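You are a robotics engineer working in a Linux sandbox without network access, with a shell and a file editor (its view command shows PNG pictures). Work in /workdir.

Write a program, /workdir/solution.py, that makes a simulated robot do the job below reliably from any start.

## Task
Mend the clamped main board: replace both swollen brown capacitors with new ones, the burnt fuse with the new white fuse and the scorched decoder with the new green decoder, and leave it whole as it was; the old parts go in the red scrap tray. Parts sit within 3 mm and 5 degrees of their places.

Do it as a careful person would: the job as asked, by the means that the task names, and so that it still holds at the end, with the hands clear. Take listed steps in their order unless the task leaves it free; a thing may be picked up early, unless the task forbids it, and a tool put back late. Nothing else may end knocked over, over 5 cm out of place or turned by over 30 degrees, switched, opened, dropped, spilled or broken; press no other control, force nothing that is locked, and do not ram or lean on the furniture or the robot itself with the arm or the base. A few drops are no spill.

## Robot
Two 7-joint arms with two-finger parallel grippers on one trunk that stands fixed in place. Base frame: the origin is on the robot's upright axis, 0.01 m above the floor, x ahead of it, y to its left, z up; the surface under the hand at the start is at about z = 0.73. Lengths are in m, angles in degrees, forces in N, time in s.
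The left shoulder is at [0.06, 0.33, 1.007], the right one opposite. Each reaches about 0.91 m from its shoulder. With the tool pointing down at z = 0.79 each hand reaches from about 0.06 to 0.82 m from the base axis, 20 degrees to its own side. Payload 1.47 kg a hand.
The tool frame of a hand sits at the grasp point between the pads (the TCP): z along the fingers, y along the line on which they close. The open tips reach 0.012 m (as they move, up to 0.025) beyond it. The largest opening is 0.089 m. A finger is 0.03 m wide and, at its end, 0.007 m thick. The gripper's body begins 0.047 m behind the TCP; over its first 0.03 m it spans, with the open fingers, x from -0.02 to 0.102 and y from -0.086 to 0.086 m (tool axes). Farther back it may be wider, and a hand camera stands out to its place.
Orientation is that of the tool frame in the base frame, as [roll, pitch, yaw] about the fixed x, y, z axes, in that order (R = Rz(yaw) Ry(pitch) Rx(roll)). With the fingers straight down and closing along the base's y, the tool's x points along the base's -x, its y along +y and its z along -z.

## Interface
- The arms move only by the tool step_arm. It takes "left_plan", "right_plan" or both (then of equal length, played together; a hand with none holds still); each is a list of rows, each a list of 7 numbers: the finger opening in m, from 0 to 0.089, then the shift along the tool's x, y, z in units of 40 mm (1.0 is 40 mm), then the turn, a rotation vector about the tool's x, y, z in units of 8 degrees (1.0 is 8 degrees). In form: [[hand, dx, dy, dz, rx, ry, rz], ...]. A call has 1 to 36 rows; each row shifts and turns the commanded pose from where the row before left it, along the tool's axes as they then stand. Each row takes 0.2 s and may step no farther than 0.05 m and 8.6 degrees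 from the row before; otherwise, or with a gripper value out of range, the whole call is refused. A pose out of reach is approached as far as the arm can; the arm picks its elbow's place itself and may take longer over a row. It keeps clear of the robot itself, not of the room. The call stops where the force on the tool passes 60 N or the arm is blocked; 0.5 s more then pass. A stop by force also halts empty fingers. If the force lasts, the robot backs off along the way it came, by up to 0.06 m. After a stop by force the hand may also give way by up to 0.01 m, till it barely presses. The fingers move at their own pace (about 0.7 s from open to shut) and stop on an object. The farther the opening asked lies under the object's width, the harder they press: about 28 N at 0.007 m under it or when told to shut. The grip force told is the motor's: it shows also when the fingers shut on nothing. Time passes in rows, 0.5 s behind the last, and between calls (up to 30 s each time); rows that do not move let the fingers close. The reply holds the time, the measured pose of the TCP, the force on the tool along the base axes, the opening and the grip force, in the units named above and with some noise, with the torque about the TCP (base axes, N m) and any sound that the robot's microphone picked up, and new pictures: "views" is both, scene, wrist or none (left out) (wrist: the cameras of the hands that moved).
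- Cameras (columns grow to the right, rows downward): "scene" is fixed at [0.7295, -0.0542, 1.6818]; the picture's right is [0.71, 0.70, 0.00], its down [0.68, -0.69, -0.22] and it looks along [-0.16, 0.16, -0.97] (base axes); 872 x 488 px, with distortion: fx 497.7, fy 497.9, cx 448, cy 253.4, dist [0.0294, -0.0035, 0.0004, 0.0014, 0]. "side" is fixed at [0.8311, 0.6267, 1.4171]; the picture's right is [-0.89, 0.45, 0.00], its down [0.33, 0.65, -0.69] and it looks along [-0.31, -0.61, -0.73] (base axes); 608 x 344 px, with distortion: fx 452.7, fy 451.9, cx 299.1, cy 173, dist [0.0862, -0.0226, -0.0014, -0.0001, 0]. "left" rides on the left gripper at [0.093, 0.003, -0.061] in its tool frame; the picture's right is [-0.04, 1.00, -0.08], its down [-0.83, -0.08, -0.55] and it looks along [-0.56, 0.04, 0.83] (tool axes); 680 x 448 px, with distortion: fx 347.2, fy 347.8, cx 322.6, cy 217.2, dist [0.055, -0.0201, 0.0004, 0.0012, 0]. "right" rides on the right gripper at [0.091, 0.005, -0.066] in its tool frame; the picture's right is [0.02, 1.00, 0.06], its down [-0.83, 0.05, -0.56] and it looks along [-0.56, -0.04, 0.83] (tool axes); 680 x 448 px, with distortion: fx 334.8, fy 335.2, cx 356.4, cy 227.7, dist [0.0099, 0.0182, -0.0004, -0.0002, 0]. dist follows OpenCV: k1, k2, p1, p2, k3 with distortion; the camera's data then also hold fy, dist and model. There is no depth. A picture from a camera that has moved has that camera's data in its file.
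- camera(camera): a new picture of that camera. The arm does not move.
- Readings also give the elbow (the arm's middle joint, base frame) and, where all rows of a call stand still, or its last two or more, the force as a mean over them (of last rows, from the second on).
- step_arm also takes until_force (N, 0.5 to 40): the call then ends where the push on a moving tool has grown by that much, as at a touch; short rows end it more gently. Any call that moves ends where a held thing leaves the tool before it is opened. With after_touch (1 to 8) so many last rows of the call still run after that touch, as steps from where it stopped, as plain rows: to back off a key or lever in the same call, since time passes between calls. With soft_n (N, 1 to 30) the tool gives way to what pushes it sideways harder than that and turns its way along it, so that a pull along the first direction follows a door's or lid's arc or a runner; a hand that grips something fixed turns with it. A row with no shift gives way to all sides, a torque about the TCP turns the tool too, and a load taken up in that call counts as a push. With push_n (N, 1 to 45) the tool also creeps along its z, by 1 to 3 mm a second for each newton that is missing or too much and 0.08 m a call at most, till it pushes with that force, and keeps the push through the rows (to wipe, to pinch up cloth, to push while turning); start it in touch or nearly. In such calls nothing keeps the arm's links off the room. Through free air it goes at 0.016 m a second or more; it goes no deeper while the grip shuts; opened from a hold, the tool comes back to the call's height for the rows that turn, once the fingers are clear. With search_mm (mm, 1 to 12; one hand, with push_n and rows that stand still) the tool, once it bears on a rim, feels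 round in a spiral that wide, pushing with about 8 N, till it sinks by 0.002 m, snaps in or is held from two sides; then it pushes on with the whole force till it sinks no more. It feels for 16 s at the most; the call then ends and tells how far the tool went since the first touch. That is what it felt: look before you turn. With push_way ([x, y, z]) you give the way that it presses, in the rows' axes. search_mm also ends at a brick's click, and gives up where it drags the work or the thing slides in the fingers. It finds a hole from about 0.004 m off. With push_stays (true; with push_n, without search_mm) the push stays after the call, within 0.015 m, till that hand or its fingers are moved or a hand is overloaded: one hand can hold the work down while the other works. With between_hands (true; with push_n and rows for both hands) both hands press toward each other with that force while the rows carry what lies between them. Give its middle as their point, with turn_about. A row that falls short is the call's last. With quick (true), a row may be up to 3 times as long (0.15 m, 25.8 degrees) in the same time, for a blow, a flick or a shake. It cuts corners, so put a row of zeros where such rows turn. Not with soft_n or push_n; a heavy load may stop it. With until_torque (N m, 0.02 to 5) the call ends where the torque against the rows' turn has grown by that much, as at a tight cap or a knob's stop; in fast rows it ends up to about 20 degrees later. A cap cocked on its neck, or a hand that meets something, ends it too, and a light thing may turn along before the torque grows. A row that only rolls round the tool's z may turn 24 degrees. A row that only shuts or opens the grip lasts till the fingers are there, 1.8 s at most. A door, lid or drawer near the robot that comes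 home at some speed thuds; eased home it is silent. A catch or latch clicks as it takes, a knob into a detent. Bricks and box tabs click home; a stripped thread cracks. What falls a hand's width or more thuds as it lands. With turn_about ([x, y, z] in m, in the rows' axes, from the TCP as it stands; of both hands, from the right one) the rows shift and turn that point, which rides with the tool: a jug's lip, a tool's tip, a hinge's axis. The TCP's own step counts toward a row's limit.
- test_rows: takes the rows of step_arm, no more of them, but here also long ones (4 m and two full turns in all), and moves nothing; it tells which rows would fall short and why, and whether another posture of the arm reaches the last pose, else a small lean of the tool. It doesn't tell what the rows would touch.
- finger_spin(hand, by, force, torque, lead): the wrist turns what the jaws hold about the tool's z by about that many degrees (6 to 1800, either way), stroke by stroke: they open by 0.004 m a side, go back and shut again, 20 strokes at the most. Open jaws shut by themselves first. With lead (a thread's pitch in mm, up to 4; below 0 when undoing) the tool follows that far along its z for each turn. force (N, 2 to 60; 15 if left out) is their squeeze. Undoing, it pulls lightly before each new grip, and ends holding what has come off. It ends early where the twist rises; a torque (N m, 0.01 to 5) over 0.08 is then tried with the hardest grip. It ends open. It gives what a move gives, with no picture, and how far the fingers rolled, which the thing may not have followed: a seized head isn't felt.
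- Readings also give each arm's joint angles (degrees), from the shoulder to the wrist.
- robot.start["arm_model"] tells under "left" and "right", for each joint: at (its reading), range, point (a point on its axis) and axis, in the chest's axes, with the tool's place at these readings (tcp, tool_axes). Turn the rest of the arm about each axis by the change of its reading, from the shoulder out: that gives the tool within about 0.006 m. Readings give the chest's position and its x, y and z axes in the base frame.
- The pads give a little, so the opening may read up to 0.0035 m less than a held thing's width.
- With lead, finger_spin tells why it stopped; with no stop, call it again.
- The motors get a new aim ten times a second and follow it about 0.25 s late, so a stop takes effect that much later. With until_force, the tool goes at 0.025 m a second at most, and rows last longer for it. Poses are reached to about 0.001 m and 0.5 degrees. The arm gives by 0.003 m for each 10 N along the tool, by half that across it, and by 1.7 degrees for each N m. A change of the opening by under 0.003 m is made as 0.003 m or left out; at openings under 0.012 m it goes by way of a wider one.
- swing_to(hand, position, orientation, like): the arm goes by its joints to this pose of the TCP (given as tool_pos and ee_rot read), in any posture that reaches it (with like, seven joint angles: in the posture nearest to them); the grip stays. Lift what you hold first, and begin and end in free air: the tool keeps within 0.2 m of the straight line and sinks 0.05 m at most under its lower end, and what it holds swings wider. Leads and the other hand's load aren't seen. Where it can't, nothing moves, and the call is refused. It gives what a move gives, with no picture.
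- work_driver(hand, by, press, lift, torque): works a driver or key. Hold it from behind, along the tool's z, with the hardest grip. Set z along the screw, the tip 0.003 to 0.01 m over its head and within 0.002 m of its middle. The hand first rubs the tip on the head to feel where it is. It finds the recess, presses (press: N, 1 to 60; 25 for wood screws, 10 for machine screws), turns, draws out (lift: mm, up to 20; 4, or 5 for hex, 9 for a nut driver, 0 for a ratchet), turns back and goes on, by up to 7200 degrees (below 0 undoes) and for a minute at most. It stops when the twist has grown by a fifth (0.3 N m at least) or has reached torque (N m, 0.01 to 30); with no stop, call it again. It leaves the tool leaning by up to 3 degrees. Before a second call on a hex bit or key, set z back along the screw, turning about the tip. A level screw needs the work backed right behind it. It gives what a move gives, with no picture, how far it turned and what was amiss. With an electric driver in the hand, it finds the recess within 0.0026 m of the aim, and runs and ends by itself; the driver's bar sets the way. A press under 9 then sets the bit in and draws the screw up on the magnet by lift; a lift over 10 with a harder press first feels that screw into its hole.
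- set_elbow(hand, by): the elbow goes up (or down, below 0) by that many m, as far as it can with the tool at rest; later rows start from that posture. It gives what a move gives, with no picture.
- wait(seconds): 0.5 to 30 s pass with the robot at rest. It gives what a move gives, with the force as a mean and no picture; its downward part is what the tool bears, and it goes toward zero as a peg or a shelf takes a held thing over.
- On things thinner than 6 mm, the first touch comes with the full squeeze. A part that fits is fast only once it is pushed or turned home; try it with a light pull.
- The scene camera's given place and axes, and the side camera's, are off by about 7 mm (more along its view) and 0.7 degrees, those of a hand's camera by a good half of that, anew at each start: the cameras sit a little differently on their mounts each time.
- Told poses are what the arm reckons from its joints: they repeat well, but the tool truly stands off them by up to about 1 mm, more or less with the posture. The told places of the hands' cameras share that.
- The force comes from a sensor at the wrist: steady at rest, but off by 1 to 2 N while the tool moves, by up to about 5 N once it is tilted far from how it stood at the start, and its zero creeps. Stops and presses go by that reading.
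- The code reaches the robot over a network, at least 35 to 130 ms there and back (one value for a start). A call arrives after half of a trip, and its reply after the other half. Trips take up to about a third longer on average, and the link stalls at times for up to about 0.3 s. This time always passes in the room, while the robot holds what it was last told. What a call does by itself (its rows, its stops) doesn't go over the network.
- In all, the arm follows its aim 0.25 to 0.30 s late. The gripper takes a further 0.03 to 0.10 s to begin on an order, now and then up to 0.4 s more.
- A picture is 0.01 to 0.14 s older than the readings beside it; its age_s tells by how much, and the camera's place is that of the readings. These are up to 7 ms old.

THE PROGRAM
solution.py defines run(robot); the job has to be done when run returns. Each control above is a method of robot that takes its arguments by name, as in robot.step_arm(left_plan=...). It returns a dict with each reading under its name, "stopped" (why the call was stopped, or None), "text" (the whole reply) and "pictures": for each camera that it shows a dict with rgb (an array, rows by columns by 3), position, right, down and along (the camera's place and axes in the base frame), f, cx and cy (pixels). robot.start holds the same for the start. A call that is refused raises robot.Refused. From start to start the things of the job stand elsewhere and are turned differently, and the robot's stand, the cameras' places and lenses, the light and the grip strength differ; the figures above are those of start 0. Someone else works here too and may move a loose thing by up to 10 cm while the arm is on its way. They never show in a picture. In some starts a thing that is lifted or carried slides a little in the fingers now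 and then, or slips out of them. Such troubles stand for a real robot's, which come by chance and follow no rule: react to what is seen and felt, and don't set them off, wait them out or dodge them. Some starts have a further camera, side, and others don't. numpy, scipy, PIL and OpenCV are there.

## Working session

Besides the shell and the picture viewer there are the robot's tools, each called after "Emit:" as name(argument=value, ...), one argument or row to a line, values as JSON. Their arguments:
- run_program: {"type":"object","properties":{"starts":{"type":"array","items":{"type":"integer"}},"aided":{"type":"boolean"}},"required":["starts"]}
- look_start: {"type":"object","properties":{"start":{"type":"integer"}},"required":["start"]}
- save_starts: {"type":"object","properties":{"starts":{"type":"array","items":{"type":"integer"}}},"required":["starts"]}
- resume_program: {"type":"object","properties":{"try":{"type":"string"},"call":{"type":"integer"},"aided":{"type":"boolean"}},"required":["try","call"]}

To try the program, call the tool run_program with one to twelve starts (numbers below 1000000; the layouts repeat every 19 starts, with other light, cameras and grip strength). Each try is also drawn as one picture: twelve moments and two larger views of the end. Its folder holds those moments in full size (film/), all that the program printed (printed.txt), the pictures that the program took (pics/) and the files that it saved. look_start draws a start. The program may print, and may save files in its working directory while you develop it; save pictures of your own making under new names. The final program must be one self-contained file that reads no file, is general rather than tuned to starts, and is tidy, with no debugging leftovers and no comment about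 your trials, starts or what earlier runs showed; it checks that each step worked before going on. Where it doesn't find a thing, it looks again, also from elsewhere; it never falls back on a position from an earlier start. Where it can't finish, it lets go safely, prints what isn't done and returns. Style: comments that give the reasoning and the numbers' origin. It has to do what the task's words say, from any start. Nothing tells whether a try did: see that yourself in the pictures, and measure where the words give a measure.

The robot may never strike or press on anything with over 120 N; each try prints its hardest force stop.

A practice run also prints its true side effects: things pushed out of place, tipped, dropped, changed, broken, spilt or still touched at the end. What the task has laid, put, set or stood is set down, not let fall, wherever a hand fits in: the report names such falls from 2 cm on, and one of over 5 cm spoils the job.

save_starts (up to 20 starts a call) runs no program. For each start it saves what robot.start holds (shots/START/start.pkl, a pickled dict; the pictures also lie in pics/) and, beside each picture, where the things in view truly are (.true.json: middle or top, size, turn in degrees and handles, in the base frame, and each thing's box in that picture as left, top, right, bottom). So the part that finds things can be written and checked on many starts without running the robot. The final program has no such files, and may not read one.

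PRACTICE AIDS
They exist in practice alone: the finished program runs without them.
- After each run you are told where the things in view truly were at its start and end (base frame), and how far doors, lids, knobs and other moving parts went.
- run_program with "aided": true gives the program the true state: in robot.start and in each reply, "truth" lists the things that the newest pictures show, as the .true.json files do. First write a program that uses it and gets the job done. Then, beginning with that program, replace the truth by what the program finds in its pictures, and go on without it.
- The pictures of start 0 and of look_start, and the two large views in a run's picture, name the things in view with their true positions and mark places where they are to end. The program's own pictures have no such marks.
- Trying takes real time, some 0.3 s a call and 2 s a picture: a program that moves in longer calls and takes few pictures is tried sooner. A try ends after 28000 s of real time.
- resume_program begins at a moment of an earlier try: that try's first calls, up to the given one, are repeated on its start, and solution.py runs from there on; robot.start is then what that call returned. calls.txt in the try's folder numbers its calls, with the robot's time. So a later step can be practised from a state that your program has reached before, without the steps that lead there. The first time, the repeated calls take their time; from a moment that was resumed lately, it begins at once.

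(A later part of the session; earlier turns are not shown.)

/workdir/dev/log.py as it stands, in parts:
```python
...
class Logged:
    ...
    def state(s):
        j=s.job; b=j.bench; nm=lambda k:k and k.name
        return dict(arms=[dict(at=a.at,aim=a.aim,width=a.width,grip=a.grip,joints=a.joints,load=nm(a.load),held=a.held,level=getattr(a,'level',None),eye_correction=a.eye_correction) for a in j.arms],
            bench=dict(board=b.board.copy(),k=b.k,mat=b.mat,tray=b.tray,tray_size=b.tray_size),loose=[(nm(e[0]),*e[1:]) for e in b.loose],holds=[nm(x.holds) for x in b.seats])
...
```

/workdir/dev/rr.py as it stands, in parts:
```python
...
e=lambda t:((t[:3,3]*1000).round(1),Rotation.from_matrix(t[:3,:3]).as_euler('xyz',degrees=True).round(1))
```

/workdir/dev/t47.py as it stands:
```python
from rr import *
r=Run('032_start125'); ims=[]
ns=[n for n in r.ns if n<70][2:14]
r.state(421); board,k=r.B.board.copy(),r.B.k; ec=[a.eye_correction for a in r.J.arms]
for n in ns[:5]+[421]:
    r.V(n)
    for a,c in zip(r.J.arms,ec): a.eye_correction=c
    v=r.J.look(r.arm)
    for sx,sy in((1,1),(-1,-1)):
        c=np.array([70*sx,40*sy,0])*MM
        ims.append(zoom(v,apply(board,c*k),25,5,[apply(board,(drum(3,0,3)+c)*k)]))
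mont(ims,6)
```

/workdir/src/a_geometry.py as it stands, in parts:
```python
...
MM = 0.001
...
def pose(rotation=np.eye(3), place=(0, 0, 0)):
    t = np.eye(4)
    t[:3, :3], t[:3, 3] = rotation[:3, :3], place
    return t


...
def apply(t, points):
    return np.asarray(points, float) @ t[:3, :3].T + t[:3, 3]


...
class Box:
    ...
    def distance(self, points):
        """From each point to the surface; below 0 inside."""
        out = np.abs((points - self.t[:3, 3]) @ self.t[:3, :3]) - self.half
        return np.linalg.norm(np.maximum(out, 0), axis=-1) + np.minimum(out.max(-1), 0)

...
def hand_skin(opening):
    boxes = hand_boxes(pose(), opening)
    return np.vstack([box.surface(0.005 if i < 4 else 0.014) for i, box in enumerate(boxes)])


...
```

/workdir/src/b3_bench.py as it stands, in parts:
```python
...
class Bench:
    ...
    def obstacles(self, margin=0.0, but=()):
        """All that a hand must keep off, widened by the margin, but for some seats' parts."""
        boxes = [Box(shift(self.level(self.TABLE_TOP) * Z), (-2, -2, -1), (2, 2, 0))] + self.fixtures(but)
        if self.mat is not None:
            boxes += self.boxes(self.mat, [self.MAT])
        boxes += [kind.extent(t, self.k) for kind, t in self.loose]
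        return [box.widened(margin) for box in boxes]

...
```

View /workdir/pics/m.png

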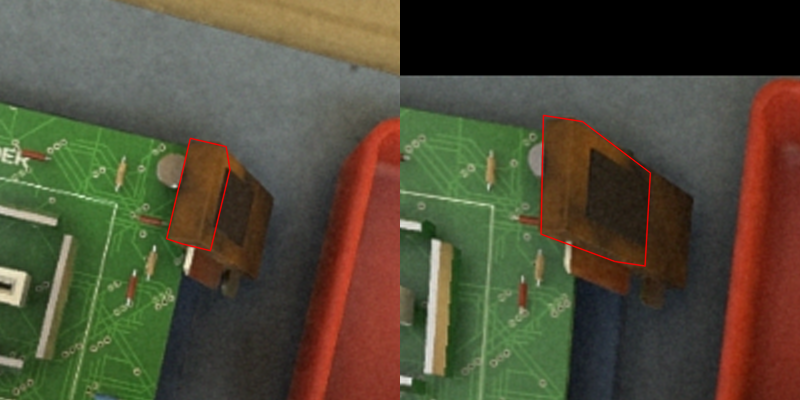

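```bash
cd /workdir/dev; sed -i 's/    v=r.J.look(r.arm)/    v=r.J.look(r.arm); v.raw=r.raw/; s/^mont(ims,6)/mont(ims,6,.8)/' t47.py; cat >> t47.py <<'EOF'
r.state(421); a=r.J.arms[1]; t=pose(a.at,np.array([699.6,-51.2,797.4])*MM); sk=apply(t,hand_skin(0))
print(sorted((round(b.distance(sk).min()*1000,1),i) for i,b in enumerate(r.B.obstacles()))[:5], len(r.B.obstacles()),[(k.name,e(t)[0]) for k,t in r.B.loose])
print(r.log[610:613])
EOF
python t47.py
```

```text
[(np.float64(2.2), 22), (np.float64(4.7), 21), (np.float64(6.2), 2), (np.float64(6.2), 14), (np.float64(18.5), 13)] 27 [('new decoder', array([465.3,  78.9, 742.9])), ('new decoder', array([548.9,  22.9, 750.9]))]
['422 636.4 st R 2 until_=4 [699.6 -51.2 797.4] F [0.1 0.1 0.3] w 0.0 stopped in row 2 (right hand): TOUCH ', '# FAILED in uncover something lies on the board', '# >> let_go ()']
```

View /workdir/pics/m.png

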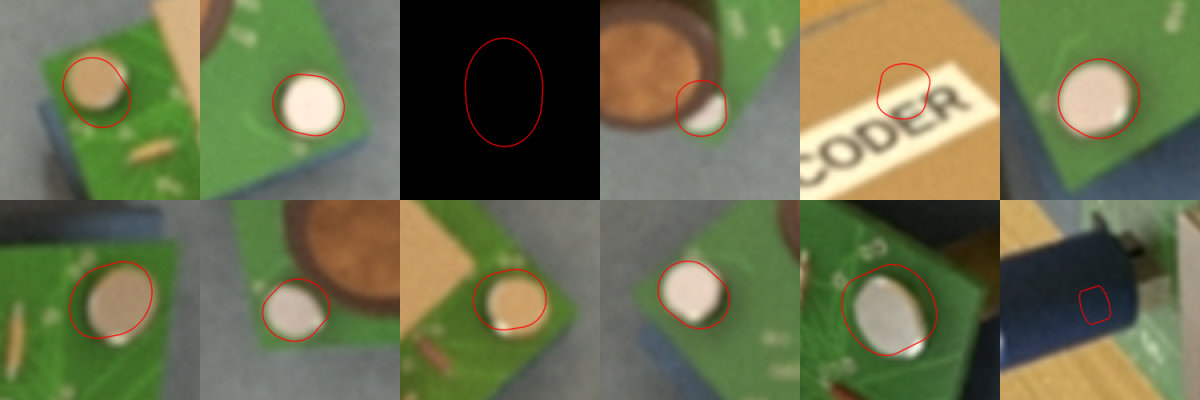

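```bash
cd /workdir && cat build.sh && wc -l src/*.py && cat src/a_geometry.py src/b1_vision.py
```

```text
cd /workdir; if [ "$1" = final ]; then cat src/*.py > solution.py; else cat src/*.py dev/log.py > solution.py; echo "DROP=${1:-0}; MAXFAIL=18 if DROP else 10" >> solution.py; fi; python -c "import ast;ast.parse(open('solution.py').read())"; python -m pyflakes solution.py 2>/dev/null | head
   180 src/a_geometry.py
   319 src/b1_vision.py
   297 src/b2_parts.py
   195 src/b3_bench.py
   266 src/c_arm.py
   937 src/d_job.py
  2194 total
import itertools
from contextlib import suppress
from functools import lru_cache

import cv2
import numpy as np
from scipy import ndimage
from scipy.spatial.distance import cdist
from scipy.spatial.transform import Rotation

MM = 0.001
X, Y, Z = np.eye(3)


class Failed(Exception):
    """A step did not work; the message says which."""


# ---------------------------------------------------------------- geometry
# A pose is a 4 x 4 matrix. Angles are in degrees.

def unit(v):
    v = np.asarray(v, float)
    return v / np.linalg.norm(v, axis=-1, keepdims=True)


def pose(rotation=np.eye(3), place=(0, 0, 0)):
    t = np.eye(4)
    t[:3, :3], t[:3, 3] = rotation[:3, :3], place
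    return t


def shift(by):
    return pose(place=by)


def turn(axis, angle):
    """The rotation about a unit axis, by Rodrigues' formula."""
    x, y, z = axis
    cross = np.array([[0, -z, y], [z, 0, -x], [-y, x, 0]])
    a = np.radians(angle)
    return pose(np.eye(3) + np.sin(a) * cross + (1 - np.cos(a)) * cross @ cross)


def nudge(six):
    """The pose for a shift in mm and a rotation vector in degrees."""
    return pose(Rotation.from_rotvec(six[3:6], degrees=True).as_matrix(), np.asarray(six[:3]) * MM)


def inverse(t):
    return pose(t[:3, :3].T, -t[:3, :3].T @ t[:3, 3])


def apply(t, points):
    return np.asarray(points, float) @ t[:3, :3].T + t[:3, 3]


def frame(z, y, place=(0, 0, 0)):
    """The pose with this z axis whose y axis is as near to y as it can be."""
    z = unit(z)
    x = unit(np.cross(y, z))
    return pose(np.column_stack([x, np.cross(z, x), z]), place)


def turn_between(a, b):
    """The rotation vector that takes pose a to pose b, in a's axes."""
    return Rotation.from_matrix(a[:3, :3].T @ b[:3, :3]).as_rotvec(degrees=True)


def blend(a, b, share):
    turned = a @ nudge(np.r_[0, 0, 0, turn_between(a, b) * share])
    return pose(turned, a[:3, 3] + (b[:3, 3] - a[:3, 3]) * share)


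def heading(v):
    return np.degrees(np.arctan2(v[1], v[0]))


def apart(a, b):
    """The distance and the angle between two poses."""
    return np.linalg.norm(a[:3, 3] - b[:3, 3]), np.linalg.norm(turn_between(a, b))


def moved(t, six):
    """A pose shifted and turned on the spot, along and about the axes of its parent frame."""
    return shift(t[:3, 3]) @ nudge(six) @ pose(t)


def beyond(t, half, points):
    """How far points lie beyond the edge of a rectangle about pose t; below 0 over it."""
    return (np.abs(apply(inverse(t), points)[..., :2]) - half).max(-1)


class Box:
    """A box from corner lo to corner hi in the frame t."""

    def __init__(self, t, lo, hi):
        lo, hi = np.minimum(lo, hi), np.maximum(lo, hi)
        self.t, self.half = t @ shift((lo + hi) / 2), (hi - lo) / 2

    def distance(self, points):
        """From each point to the surface; below 0 inside."""
        out = np.abs((points - self.t[:3, 3]) @ self.t[:3, :3]) - self.half
        return np.linalg.norm(np.maximum(out, 0), axis=-1) + np.minimum(out.max(-1), 0)

    def between(self, eye, points):
        """Whether the box cuts the line of sight from the eye to each point."""
        start, way = (eye - self.t[:3, 3]) @ self.t[:3, :3], (points - eye) @ self.t[:3, :3] + 1e-12
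        a, b = (-self.half - start) / way, (self.half - start) / way
        return np.maximum(np.minimum(a, b).max(-1), 0.1) < np.minimum(np.maximum(a, b).min(-1), 1)

    def widened(self, by):
        return Box(self.t, -self.half - [by, by, 0], self.half + [by, by, 0])

    def corners(self):
        return apply(self.t, np.array(list(itertools.product((-1, 1), repeat=3))) * self.half)

    def surface(self, step):
        axes = [np.linspace(-1, 1, int(np.ceil(2 * h / step)) + 1) for h in self.half]
        grid = np.stack(np.meshgrid(*axes), -1).reshape(-1, 3)
        return apply(self.t, grid[np.abs(grid).max(1) == 1] * self.half)


# ---------------------------------------------------------------- the hand

OPEN = 0.089
FINGER_HALF_WIDTH = 0.015


def tip(opening):
    """How far the finger tips stand beyond the TCP. The fingers swing on 54.8 mm links, which
    stand straight at 18 mm of opening; the ends of this arc are the data sheet's 12 and 25 mm."""
    return 0.0246 - 0.0548 + np.sqrt(0.0548 ** 2 - (opening / 2 - 0.009) ** 2)


def lowest_point(opening, tilt):
    """The middle of the finger tips, or if the hand is tilted, their lower corner."""
    return np.array([-FINGER_HALF_WIDTH * np.sign(tilt), 0, tip(opening)])


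def hand_boxes(t, opening):
    """The gripper's outline in mm: first both finger ends and both fingers, then what is behind."""
    inner, end = opening / 2 / MM, tip(opening) / MM
    boxes = []
    for wide, near, far, back, front in ((15.3, 0, 7, 10, 0), (16, 0, 13.5, 41, 10), (15, 3, 24, 72, 41),
                                         (8, 20, 38, 72, 50), (8, 35, 52, 90, 60)):
        boxes += [((-wide, s * (inner + near), end - back), (wide, s * (inner + far), end - front)) for s in (-1, 1)]
    boxes += [((-28, -55, -80), (28, 55, -47)), ((-40, -55, -170), (40, 55, -80)),      # body
              ((-62, -20, -123), (-30, 20, -80)), ((-55, -55, -300), (55, 55, -170)),   # plug, wrist
              ((68, -22, -104), (112, 22, -56)), ((30, -6, -130), (80, 6, -85))]        # camera, bracket
    return [Box(t, np.array(lo) * MM, np.array(hi) * MM) for lo, hi in boxes]


@lru_cache(None)
def hand_skin(opening):
    boxes = hand_boxes(pose(), opening)
    return np.vstack([box.surface(0.005 if i < 4 else 0.014) for i, box in enumerate(boxes)])


def hand_clear(t, opening, boxes, by=0.0):
    """Whether a hand at pose t keeps that far from all the boxes. A few points are tried first."""
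    skin = apply(t, hand_skin(round(opening, 3)))
    return all(box.distance(points).min() > by for points in (skin[::17], skin) for box in boxes)


def pointing_down(yaw, tilt=0, roll=0):
    """Fingers down, the camera on the side that yaw names. Tilt swings the tips toward that side
    (the camera rises), roll swings them along the line on which they close."""
    return turn(Z, yaw) @ turn(X, 180) @ turn(Y, tilt) @ turn(X, roll)


def leans(hand):
    """A hand leant over each way as far as its plug and its camera allow above a table."""
    tilt = np.degrees(np.arcsin(hand[2, 0]))
    return [hand @ lean for lean in (turn(Y, 55 - tilt), turn(Y, -30 - tilt), turn(X, 35), turn(X, -35))]


def placed(attitude, tool_point, place):
    """The pose with this attitude that brings a point of the tool to a place."""
    return pose(attitude, place - attitude[:3, :3] @ tool_point)


# ---------------------------------------------------------------- pictures

class View:
    """A picture with its camera. `hands` are the boxes of the hands, which may hide things in it."""

    def __init__(self, picture, hands=(), correction=np.zeros(6)):
        self.rgb = cv2.GaussianBlur(np.float32(picture["rgb"]), (0, 0), 0.6)
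        self.lens = np.array([[picture["f"], 0, picture["cx"]], [0, picture.get("fy", picture["f"]), picture["cy"]],
                              [0, 0, 1]])
        self.dist = np.array(picture.get("dist", np.zeros(5)), float)
        self.t = frame(picture["along"], picture["down"], picture["position"]) @ nudge(correction)
        self.hands = hands

    def project(self, points):
        local = (points - self.t[:3, 3]) @ self.t[:3, :3]
        x, y = np.moveaxis(local[..., :2] / np.maximum(local[..., 2:], MM), -1, 0)
        k1, k2, p1, p2, k3 = self.dist
        r2 = np.minimum(x * x + y * y, 2)      # past the picture's corners the polynomial would fold back
        gain = 1 + r2 * (k1 + r2 * (k2 + r2 * k3)) + 2 * np.clip(p1 * y + p2 * x, -0.1, 0.1)
        return np.stack([x * gain + p2 * r2, y * gain + p1 * r2], -1) * np.diag(self.lens)[:2] + self.lens[:2, 2]

    def colours(self, pixels):
        pixels = np.float32(pixels)
        flat = pixels.reshape(len(pixels), -1, 2)
        found = cv2.remap(self.rgb, flat, None, cv2.INTER_LINEAR, borderMode=cv2.BORDER_REPLICATE)
        return found.reshape(*pixels.shape[:-1], 3)

    def sees(self, points, boxes=()):
        """Which points lie in the picture, with no hand and none of the boxes in front of them."""
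        pixels = self.project(points)
        seen = np.all((pixels > 3) & (pixels < np.array(self.rgb.shape[1::-1]) - 4), -1)
        for box in (*self.hands, *boxes):
            seen[seen] = ~box.between(self.t[:3, 3], points[seen])
        return seen

    def ground(self, points, boxes=()):
        """The colours on a grid that lies behind the hands and boxes, and which points are in sight."""
        free = np.ones(self.rgb.shape[:2], np.uint8)
        for box in (*self.hands, *boxes):
            if apply(inverse(self.t), box.corners())[:, 2].min() > 0.01:
                cv2.fillConvexPoly(free, cv2.convexHull(np.int32(self.project(box.corners()))), 0)
        pixels = np.float32(self.project(points))
        return self.colours(pixels), cv2.remap(free, pixels, None, cv2.INTER_NEAREST) > 0


def grid(t, half_x, half_y, step):
    """Points on the xy plane of a pose: x grows with the column, y with the row."""
    x, y = np.meshgrid(*(np.arange(-round(half / step), round(half / step) + 1) * step for half in (half_x, half_y)))
    return apply(t, np.stack([x, y, 0 * x], -1))


# A tone maps colours to a number that is high on one kind of thing. Hues are taken as shares of the
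# brightness, so shade hardly changes them; the 30 counts added calm the grain in dark places.

def ramp(value, low, high):
    return np.clip((value - low) / (high - low), 0, 1)


def excess(rgb, channel):
    """By how much one colour outweighs both others."""
    return (rgb[..., channel] - np.maximum(rgb[..., channel - 1], rgb[..., channel - 2])) / (rgb.sum(-1) + 30)


def green(rgb):
    return ramp(excess(rgb, 1), -0.03, 0.17)     # the slate mat has about 0, board and decoder 0.2


def blue(rgb):
    return ramp(excess(rgb, 2), 0.02, 0.2)       # the mat has about 0.02, a capacitor 0.13 to 0.2


def red(rgb):
    """Red and pink, but not the orange of a wooden table, whose green lies midway."""
    r, g, b = np.moveaxis(rgb, -1, 0)
    return ramp((r - g - np.maximum(g - b, 0)) / (r + g + b + 30), 0, 0.3)


def cool(rgb):
    """The slate mat against the wooden table."""
    return ramp((rgb[..., 2] - rgb[..., 0]) / (rgb.sum(-1) + 30), -0.14, -0.03)


def white(rgb):
    return np.log(rgb.min(-1) + 15)


def dark(rgb):
    return -np.log(rgb.mean(-1) + 20)


def resembles(rgb, sample):
    """Where the colour is that of most of the sample, be it in half shade."""
    if not len(sample):
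        return np.zeros(rgb.shape[:-1], bool)
    ratio = np.log((rgb + 20) / (np.median(sample, 0) + 20))
    return (np.ptp(ratio, axis=-1) < 0.22) & (abs(ratio.mean(-1)) < 0.6)


def strip_mean(image, angle, length, width, along=0, across=0):
    """At each pixel, the mean over a turned rectangle that lies so far along and across from it."""
    size = int(np.hypot(length / 2 + abs(along), width / 2 + abs(across))) + 1
    x, y = np.moveaxis(grid(turn(Z, -angle), size, size, 1)[..., :2], -1, 0)
    kernel = ramp(length / 2 - abs(x - along), -0.5, 0.5) * ramp(width / 2 - abs(y - across), -0.5, 0.5)
    return cv2.filter2D(np.float32(image), -1, np.float32(kernel / kernel.sum()))


def patch_score(image, angle, length, width):
    """How much a rectangle stands out from a rim around it that is a third of its width wide."""
    inside = strip_mean(image, angle, length, width)
    outer = length + width / 1.5, width + width / 1.5
    share = length * width / np.prod(outer)
    return inside - 0.8 * (strip_mean(image, angle, *outer) - share * inside) / (1 - share)


def ridge_score(image, angle, length, width):
    """How much both halves of a thin bar stand out from each of its sides and ends. A mere step in
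    brightness or a longer line gets nothing."""
    halves = [strip_mean(image, angle, length / 2, width * 0.8, along=s * length / 4) for s in (-1, 1)]
    around = [strip_mean(image, angle, length / 2, width, along=a * length / 4, across=s * 1.3 * width)
              for a in (-1, 1) for s in (-1, 1)]
    around += [strip_mean(image, angle, 1.5 * width, width, along=s * (length / 2 + 1.3 * width)) for s in (-1, 1)]
    return (np.minimum(*halves) + np.mean(halves, 0)) / 2 - np.max(around, 0)


def frame_score(slopes, angle, length, width):
    """How clearly all four sides of a rectangle are edges; `slopes` are a map's along x and along y."""
    along, across = (np.linalg.norm(x * slopes[0] + y * slopes[1], axis=-1) for x, y in turn(Z, angle)[:2, :2].T)
    sides = [strip_mean(ramp(across - along, 0.02, 0.12), angle, length, 2, across=s * width / 2) for s in (-1, 1)]
    sides += [strip_mean(ramp(along - across, 0.02, 0.12), angle, 2, width, along=s * length / 2) for s in (-1, 1)]
    return (np.mean(sides, 0) + np.min(sides, 0)) / 2


def best_rectangles(image, points, size, scorer=patch_score, allowed=True, count=1, angles=range(0, 180, 10)):
    """The best places and headings for a rectangle in a level map, as (score, pose)."""
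    step = np.linalg.norm(points[0, 1, :2] - points[0, 0, :2])
    scores = np.array([scorer(image, angle, *np.divide(size, step)) for angle in angles])
    best, found = scores.max(0) * allowed, []
    for _ in range(count):
        row, column = np.unravel_index(best.argmax(), best.shape)
        found.append((best[row, column], pose(turn(Z, angles[scores[:, row, column].argmax()]), points[row, column])))
        best[np.linalg.norm(points - points[row, column], axis=-1) < 0.7 * size[0]] = -1
    return found


# ---------------------------------------------------------------- fitting outlines

def block(lo, hi):
    """The corners of a box given in mm."""
    return Box(pose(), np.multiply(lo, MM), np.multiply(hi, MM)).corners()


def drum(radius, bottom, top):
    """Points on both rims of an upright cylinder given in mm."""
    angles = np.radians(np.arange(0, 360, 10))
    return np.array([[radius * np.cos(a), radius * np.sin(a), z] for z in (bottom, top) for a in angles]) * MM


def scaled(t, k):
    return t @ np.diag([k, k, k, 1])


class Outline:
    """The outline of a convex solid in one view; place(x) is its pose for the unknowns x. An edge is
    where the tone falls. To the share `any_step`, any change of colour counts instead: that is
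    sharper than a hue, and also serves for metal, which may be brighter or darker than its ground."""

    def __init__(self, view, solid, tone, place, any_step=0.0, behind=()):
        self.view, self.solid, self.tone, self.place = view, solid, tone, place
        self.any_step, self.behind = any_step, behind

    def pixels(self, x, points):
        return self.view.project(apply(self.place(x), points))

    def edges(self, x):
        """Points in sight on the outline, and beside each a point a little farther round it."""
        corners = self.pixels(x, self.solid)
        ring = cv2.convexHull(np.float32(corners), returnPoints=False)[:, 0]
        ring = np.r_[ring, ring[0]]
        run = np.r_[0, np.cumsum(np.linalg.norm(np.diff(self.solid[ring], axis=0), axis=1))]
        at = (np.arange(90) + 0.5) / 90 * run[-1]
        points, ahead = (np.column_stack([np.interp(at + lead, run, c) for c in self.solid[ring].T])
                         for lead in (0, 0.05 * MM))
        seen = self.view.sees(apply(self.place(x), points), self.behind)
        return points[seen], ahead[seen]

    def trace(self, x, reach):
        """Search up to `reach` pixels across the outline for the steepest outward fall of the tone.
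        Gives the function from the unknowns to the misses in pixels, and a weight for each."""
        points, ahead = self.edges(x)
        if not len(points):
            return lambda x: np.zeros(0), np.zeros(0)
        pixels = self.pixels(x, points)
        along = unit(self.pixels(x, ahead) - pixels)
        out = along[:, ::-1] * [1, -1]
        steps = np.arange(-reach - 4, reach + 4.1, 0.25)
        lines = pixels[:, None] + steps[:, None] * out[:, None]
        rgb = sum(self.view.colours(lines + side * along[:, None]) for side in (-1, 0, 1)) / 3
        sigma = 4 * max(0.9, reach / 8)
        tone, colour = (ndimage.gaussian_filter1d(values, sigma, 1, order=1) * 2.5 * sigma   # a sharp step's height
                        for values in (self.tone(rgb), rgb / (np.linalg.norm(rgb.mean(1), axis=1) + 25)[:, None, None]))
        fall = self.any_step * np.linalg.norm(colour, axis=2) - (1 - self.any_step) * tone
        best = (fall * ramp(abs(steps), reach + 1, reach) * (1 - 0.3 * (steps / reach) ** 2)).argmax(1)
        rows = np.arange(len(best))
        found, weights = lines[rows, best], ramp(fall[rows, best], 0.04, 0.15)
        return lambda x: ((self.pixels(x, points) - found) * out).sum(1), weights


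def fit(outlines, spread, reaches=(12, 6, 3, 2)):
    """The unknowns, each expected within its spread of 0, that lay the outlines on the pictures'
    edges. Also gives the support: the share of the outlines that then has an edge within 2 pixels,
    taken for the direction in which that is worst, so two matching long sides don't hide a slip."""
    spread = np.array(spread, float)
    x = np.zeros(len(spread))
    for reach in reaches:
        traces, weights = zip(*(outline.trace(x, reach) for outline in outlines))
        weights = np.concatenate(weights)
        miss, *nudged = (np.concatenate([trace(x + d) for trace in traces]) for d in (0, *np.diag(spread / 100)))
        slopes, step = (np.array(nudged) - miss) * 100, np.zeros(len(x))
        for tolerance in np.geomspace(2 * reach, max(reach / 4, 1.2), 6):       # stray edges count less and less
            trust = weights / (1 + ((miss + step @ slopes) / tolerance) ** 2) ** 2 / max(1.5, reach / 2) ** 2
            step = -np.linalg.solve(slopes * trust @ slopes.T + np.eye(len(x)), slopes * trust @ miss + x / spread)
        x = x + step * spread
    good = (weights > 0) & (abs(miss + step @ slopes) < 2)
    borne_out, in_all = (slopes * share @ slopes.T + 4 * np.eye(len(x)) for share in (good, 1))
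    return x, min(np.linalg.eigvals(np.linalg.solve(in_all, borne_out)).real.min(), good.sum() / 30)


class Finger(Outline):
    """The edges of a hand's own finger that stand against the background in its camera: the pad's
    tip, the pad's far edge, the back's near edge and the near corner. Figures are in mm."""

    def __init__(self, view, opening, side, place):
        super().__init__(view, None, dark, place)
        y, z = opening / 2 / MM + 0.2, tip(opening) / MM
        runs = (((-14.9, y, z - 32), (-14.9, y, z - 5), 12), ((-10, y, z - 0.45), (10, y, z - 0.45), 10),
                ((15.1, y + 3, z - 0.9), (15.1, y + 6, z - 0.9), 4), ((15.9, y + 6.8, z - 5), (15.9, y + 6.8, z - 14), 6))
        mirror = np.array([1, side, 1]) * MM
        self.points = np.vstack([np.linspace(a, b, n) for a, b, n in runs]) * mirror
        self.ahead = self.points + 0.01 * side * np.vstack([[np.subtract(b, a)] * n for a, b, n in runs]) * mirror

    def edges(self, x):
        return self.points, self.ahead


# ---------------------------------------------------------------- printed surfaces

def detail(rgb, seen):
    """The fine detail of a map, with the same contrast in glare as in shade."""
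    image = cv2.GaussianBlur(rgb.mean(-1), (0, 0), 0.8)
    seen = cv2.erode(np.float32(seen), np.ones((5, 5)))

    def around(values, sigma):
        return cv2.GaussianBlur(values * seen, (0, 0), sigma) / (cv2.GaussianBlur(seen, (0, 0), sigma) + 1e-3)

    fine = image - around(image, 3)
    return np.clip(fine / np.sqrt(around(fine ** 2, 8) + 4), -2.5, 2.5) * seen


class Print:
    """What is printed on a flat surface, as the first pictures showed it, to find it again by."""

    STEP = 0.4 * MM

    def __init__(self, sightings, half_x, half_y, behind=()):
        self.points = grid(pose(), half_x, half_y, self.STEP)
        images, seen = zip(*(self.map(view, apply(t, self.points), behind) for view, t in sightings))
        self.image = np.float32(np.sum(images, 0) / np.maximum(np.sum(seen, 0), 1))

    @staticmethod
    def map(view, points, behind):
        rgb, seen = view.ground(points, behind)
        return detail(rgb, seen), seen

    def search(self, view, t, distance, angles, behind=()):
        """The pose, within a distance of t and turned by one of the angles, at which it matches best."""
        radius = np.linalg.norm(self.points[0, 0])
        points = grid(t, distance + radius, distance + radius, self.STEP)
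        image = self.map(view, points, behind)[0]

        def match(image, angle, *_):
            turned = np.float32(grid(turn(Z, -angle), radius, radius, self.STEP) - self.points[0, 0]) / self.STEP
            return cv2.filter2D(image, -1, cv2.remap(self.image, turned[..., 0], turned[..., 1], cv2.INTER_LINEAR),
                                borderType=cv2.BORDER_CONSTANT)

        return t @ best_rectangles(image, grid(pose(), *[distance + radius] * 2, self.STEP), (1, 1), match,
                                   angles=angles)[0][1]


class Patches:
    """A print in one view, matched square by square; it is fitted like an Outline. Squares count
    less the farther they are from the focus, so that the fit is best there."""

    def __init__(self, view, printed, place, focus=(0, 0, 0), behind=()):
        self.view, self.printed, self.place, self.focus, self.behind = view, printed, place, focus, behind

    def trace(self, x, reach):
        known, (half_x, half_y, _), step = self.printed.image, self.printed.points[-1, -1], Print.STEP
        half, margin = min(16, len(known) // 2 - 1), reach + 2
        image, seen = Print.map(self.view, grid(self.place(x), half_x + margin * step, half_y + margin * step, step),
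                                self.behind)
        points, found, weights = [], [], []
        for row, column in itertools.product(*(range(half, n - half, min(20, n // 10 + 1)) for n in known.shape)):
            square = known[row - half:row + half + 1, column - half:column + half + 1]
            window = np.s_[row - half:row + half + 2 * margin + 1, column - half:column + half + 2 * margin + 1]
            if seen[window].mean() < 0.8 or square.std() < 0.4:
                continue
            likeness = cv2.matchTemplate(image[window], square, cv2.TM_CCOEFF_NORMED)
            _, best, _, (u, v) = cv2.minMaxLoc(likeness[1:-1, 1:-1])
            peak = [at + 1 - margin + (a - c) / (2 * (a + c - 2 * b) - 1e-6)          # the top of a parabola
                    for at, (a, b, c) in ((u, likeness[v + 1, u:u + 3]), (v, likeness[v:v + 3, u + 1]))]
            point = self.printed.points[row, column]
            points.append(point)
            found.append(point + np.r_[np.clip(peak, -margin, margin), 0] * step)
            weights.append(2 * ramp(best, 0.45, 0.7) / (1 + (np.linalg.norm((point - self.focus)[:2]) / 0.04) ** 2))
        points = np.reshape(points, (-1, 3))
        pixels = self.view.project(apply(self.place(x), np.reshape(found, (-1, 3))))
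        return lambda x: (self.view.project(apply(self.place(x), points)) - pixels).ravel(), np.repeat(weights, 2)
```

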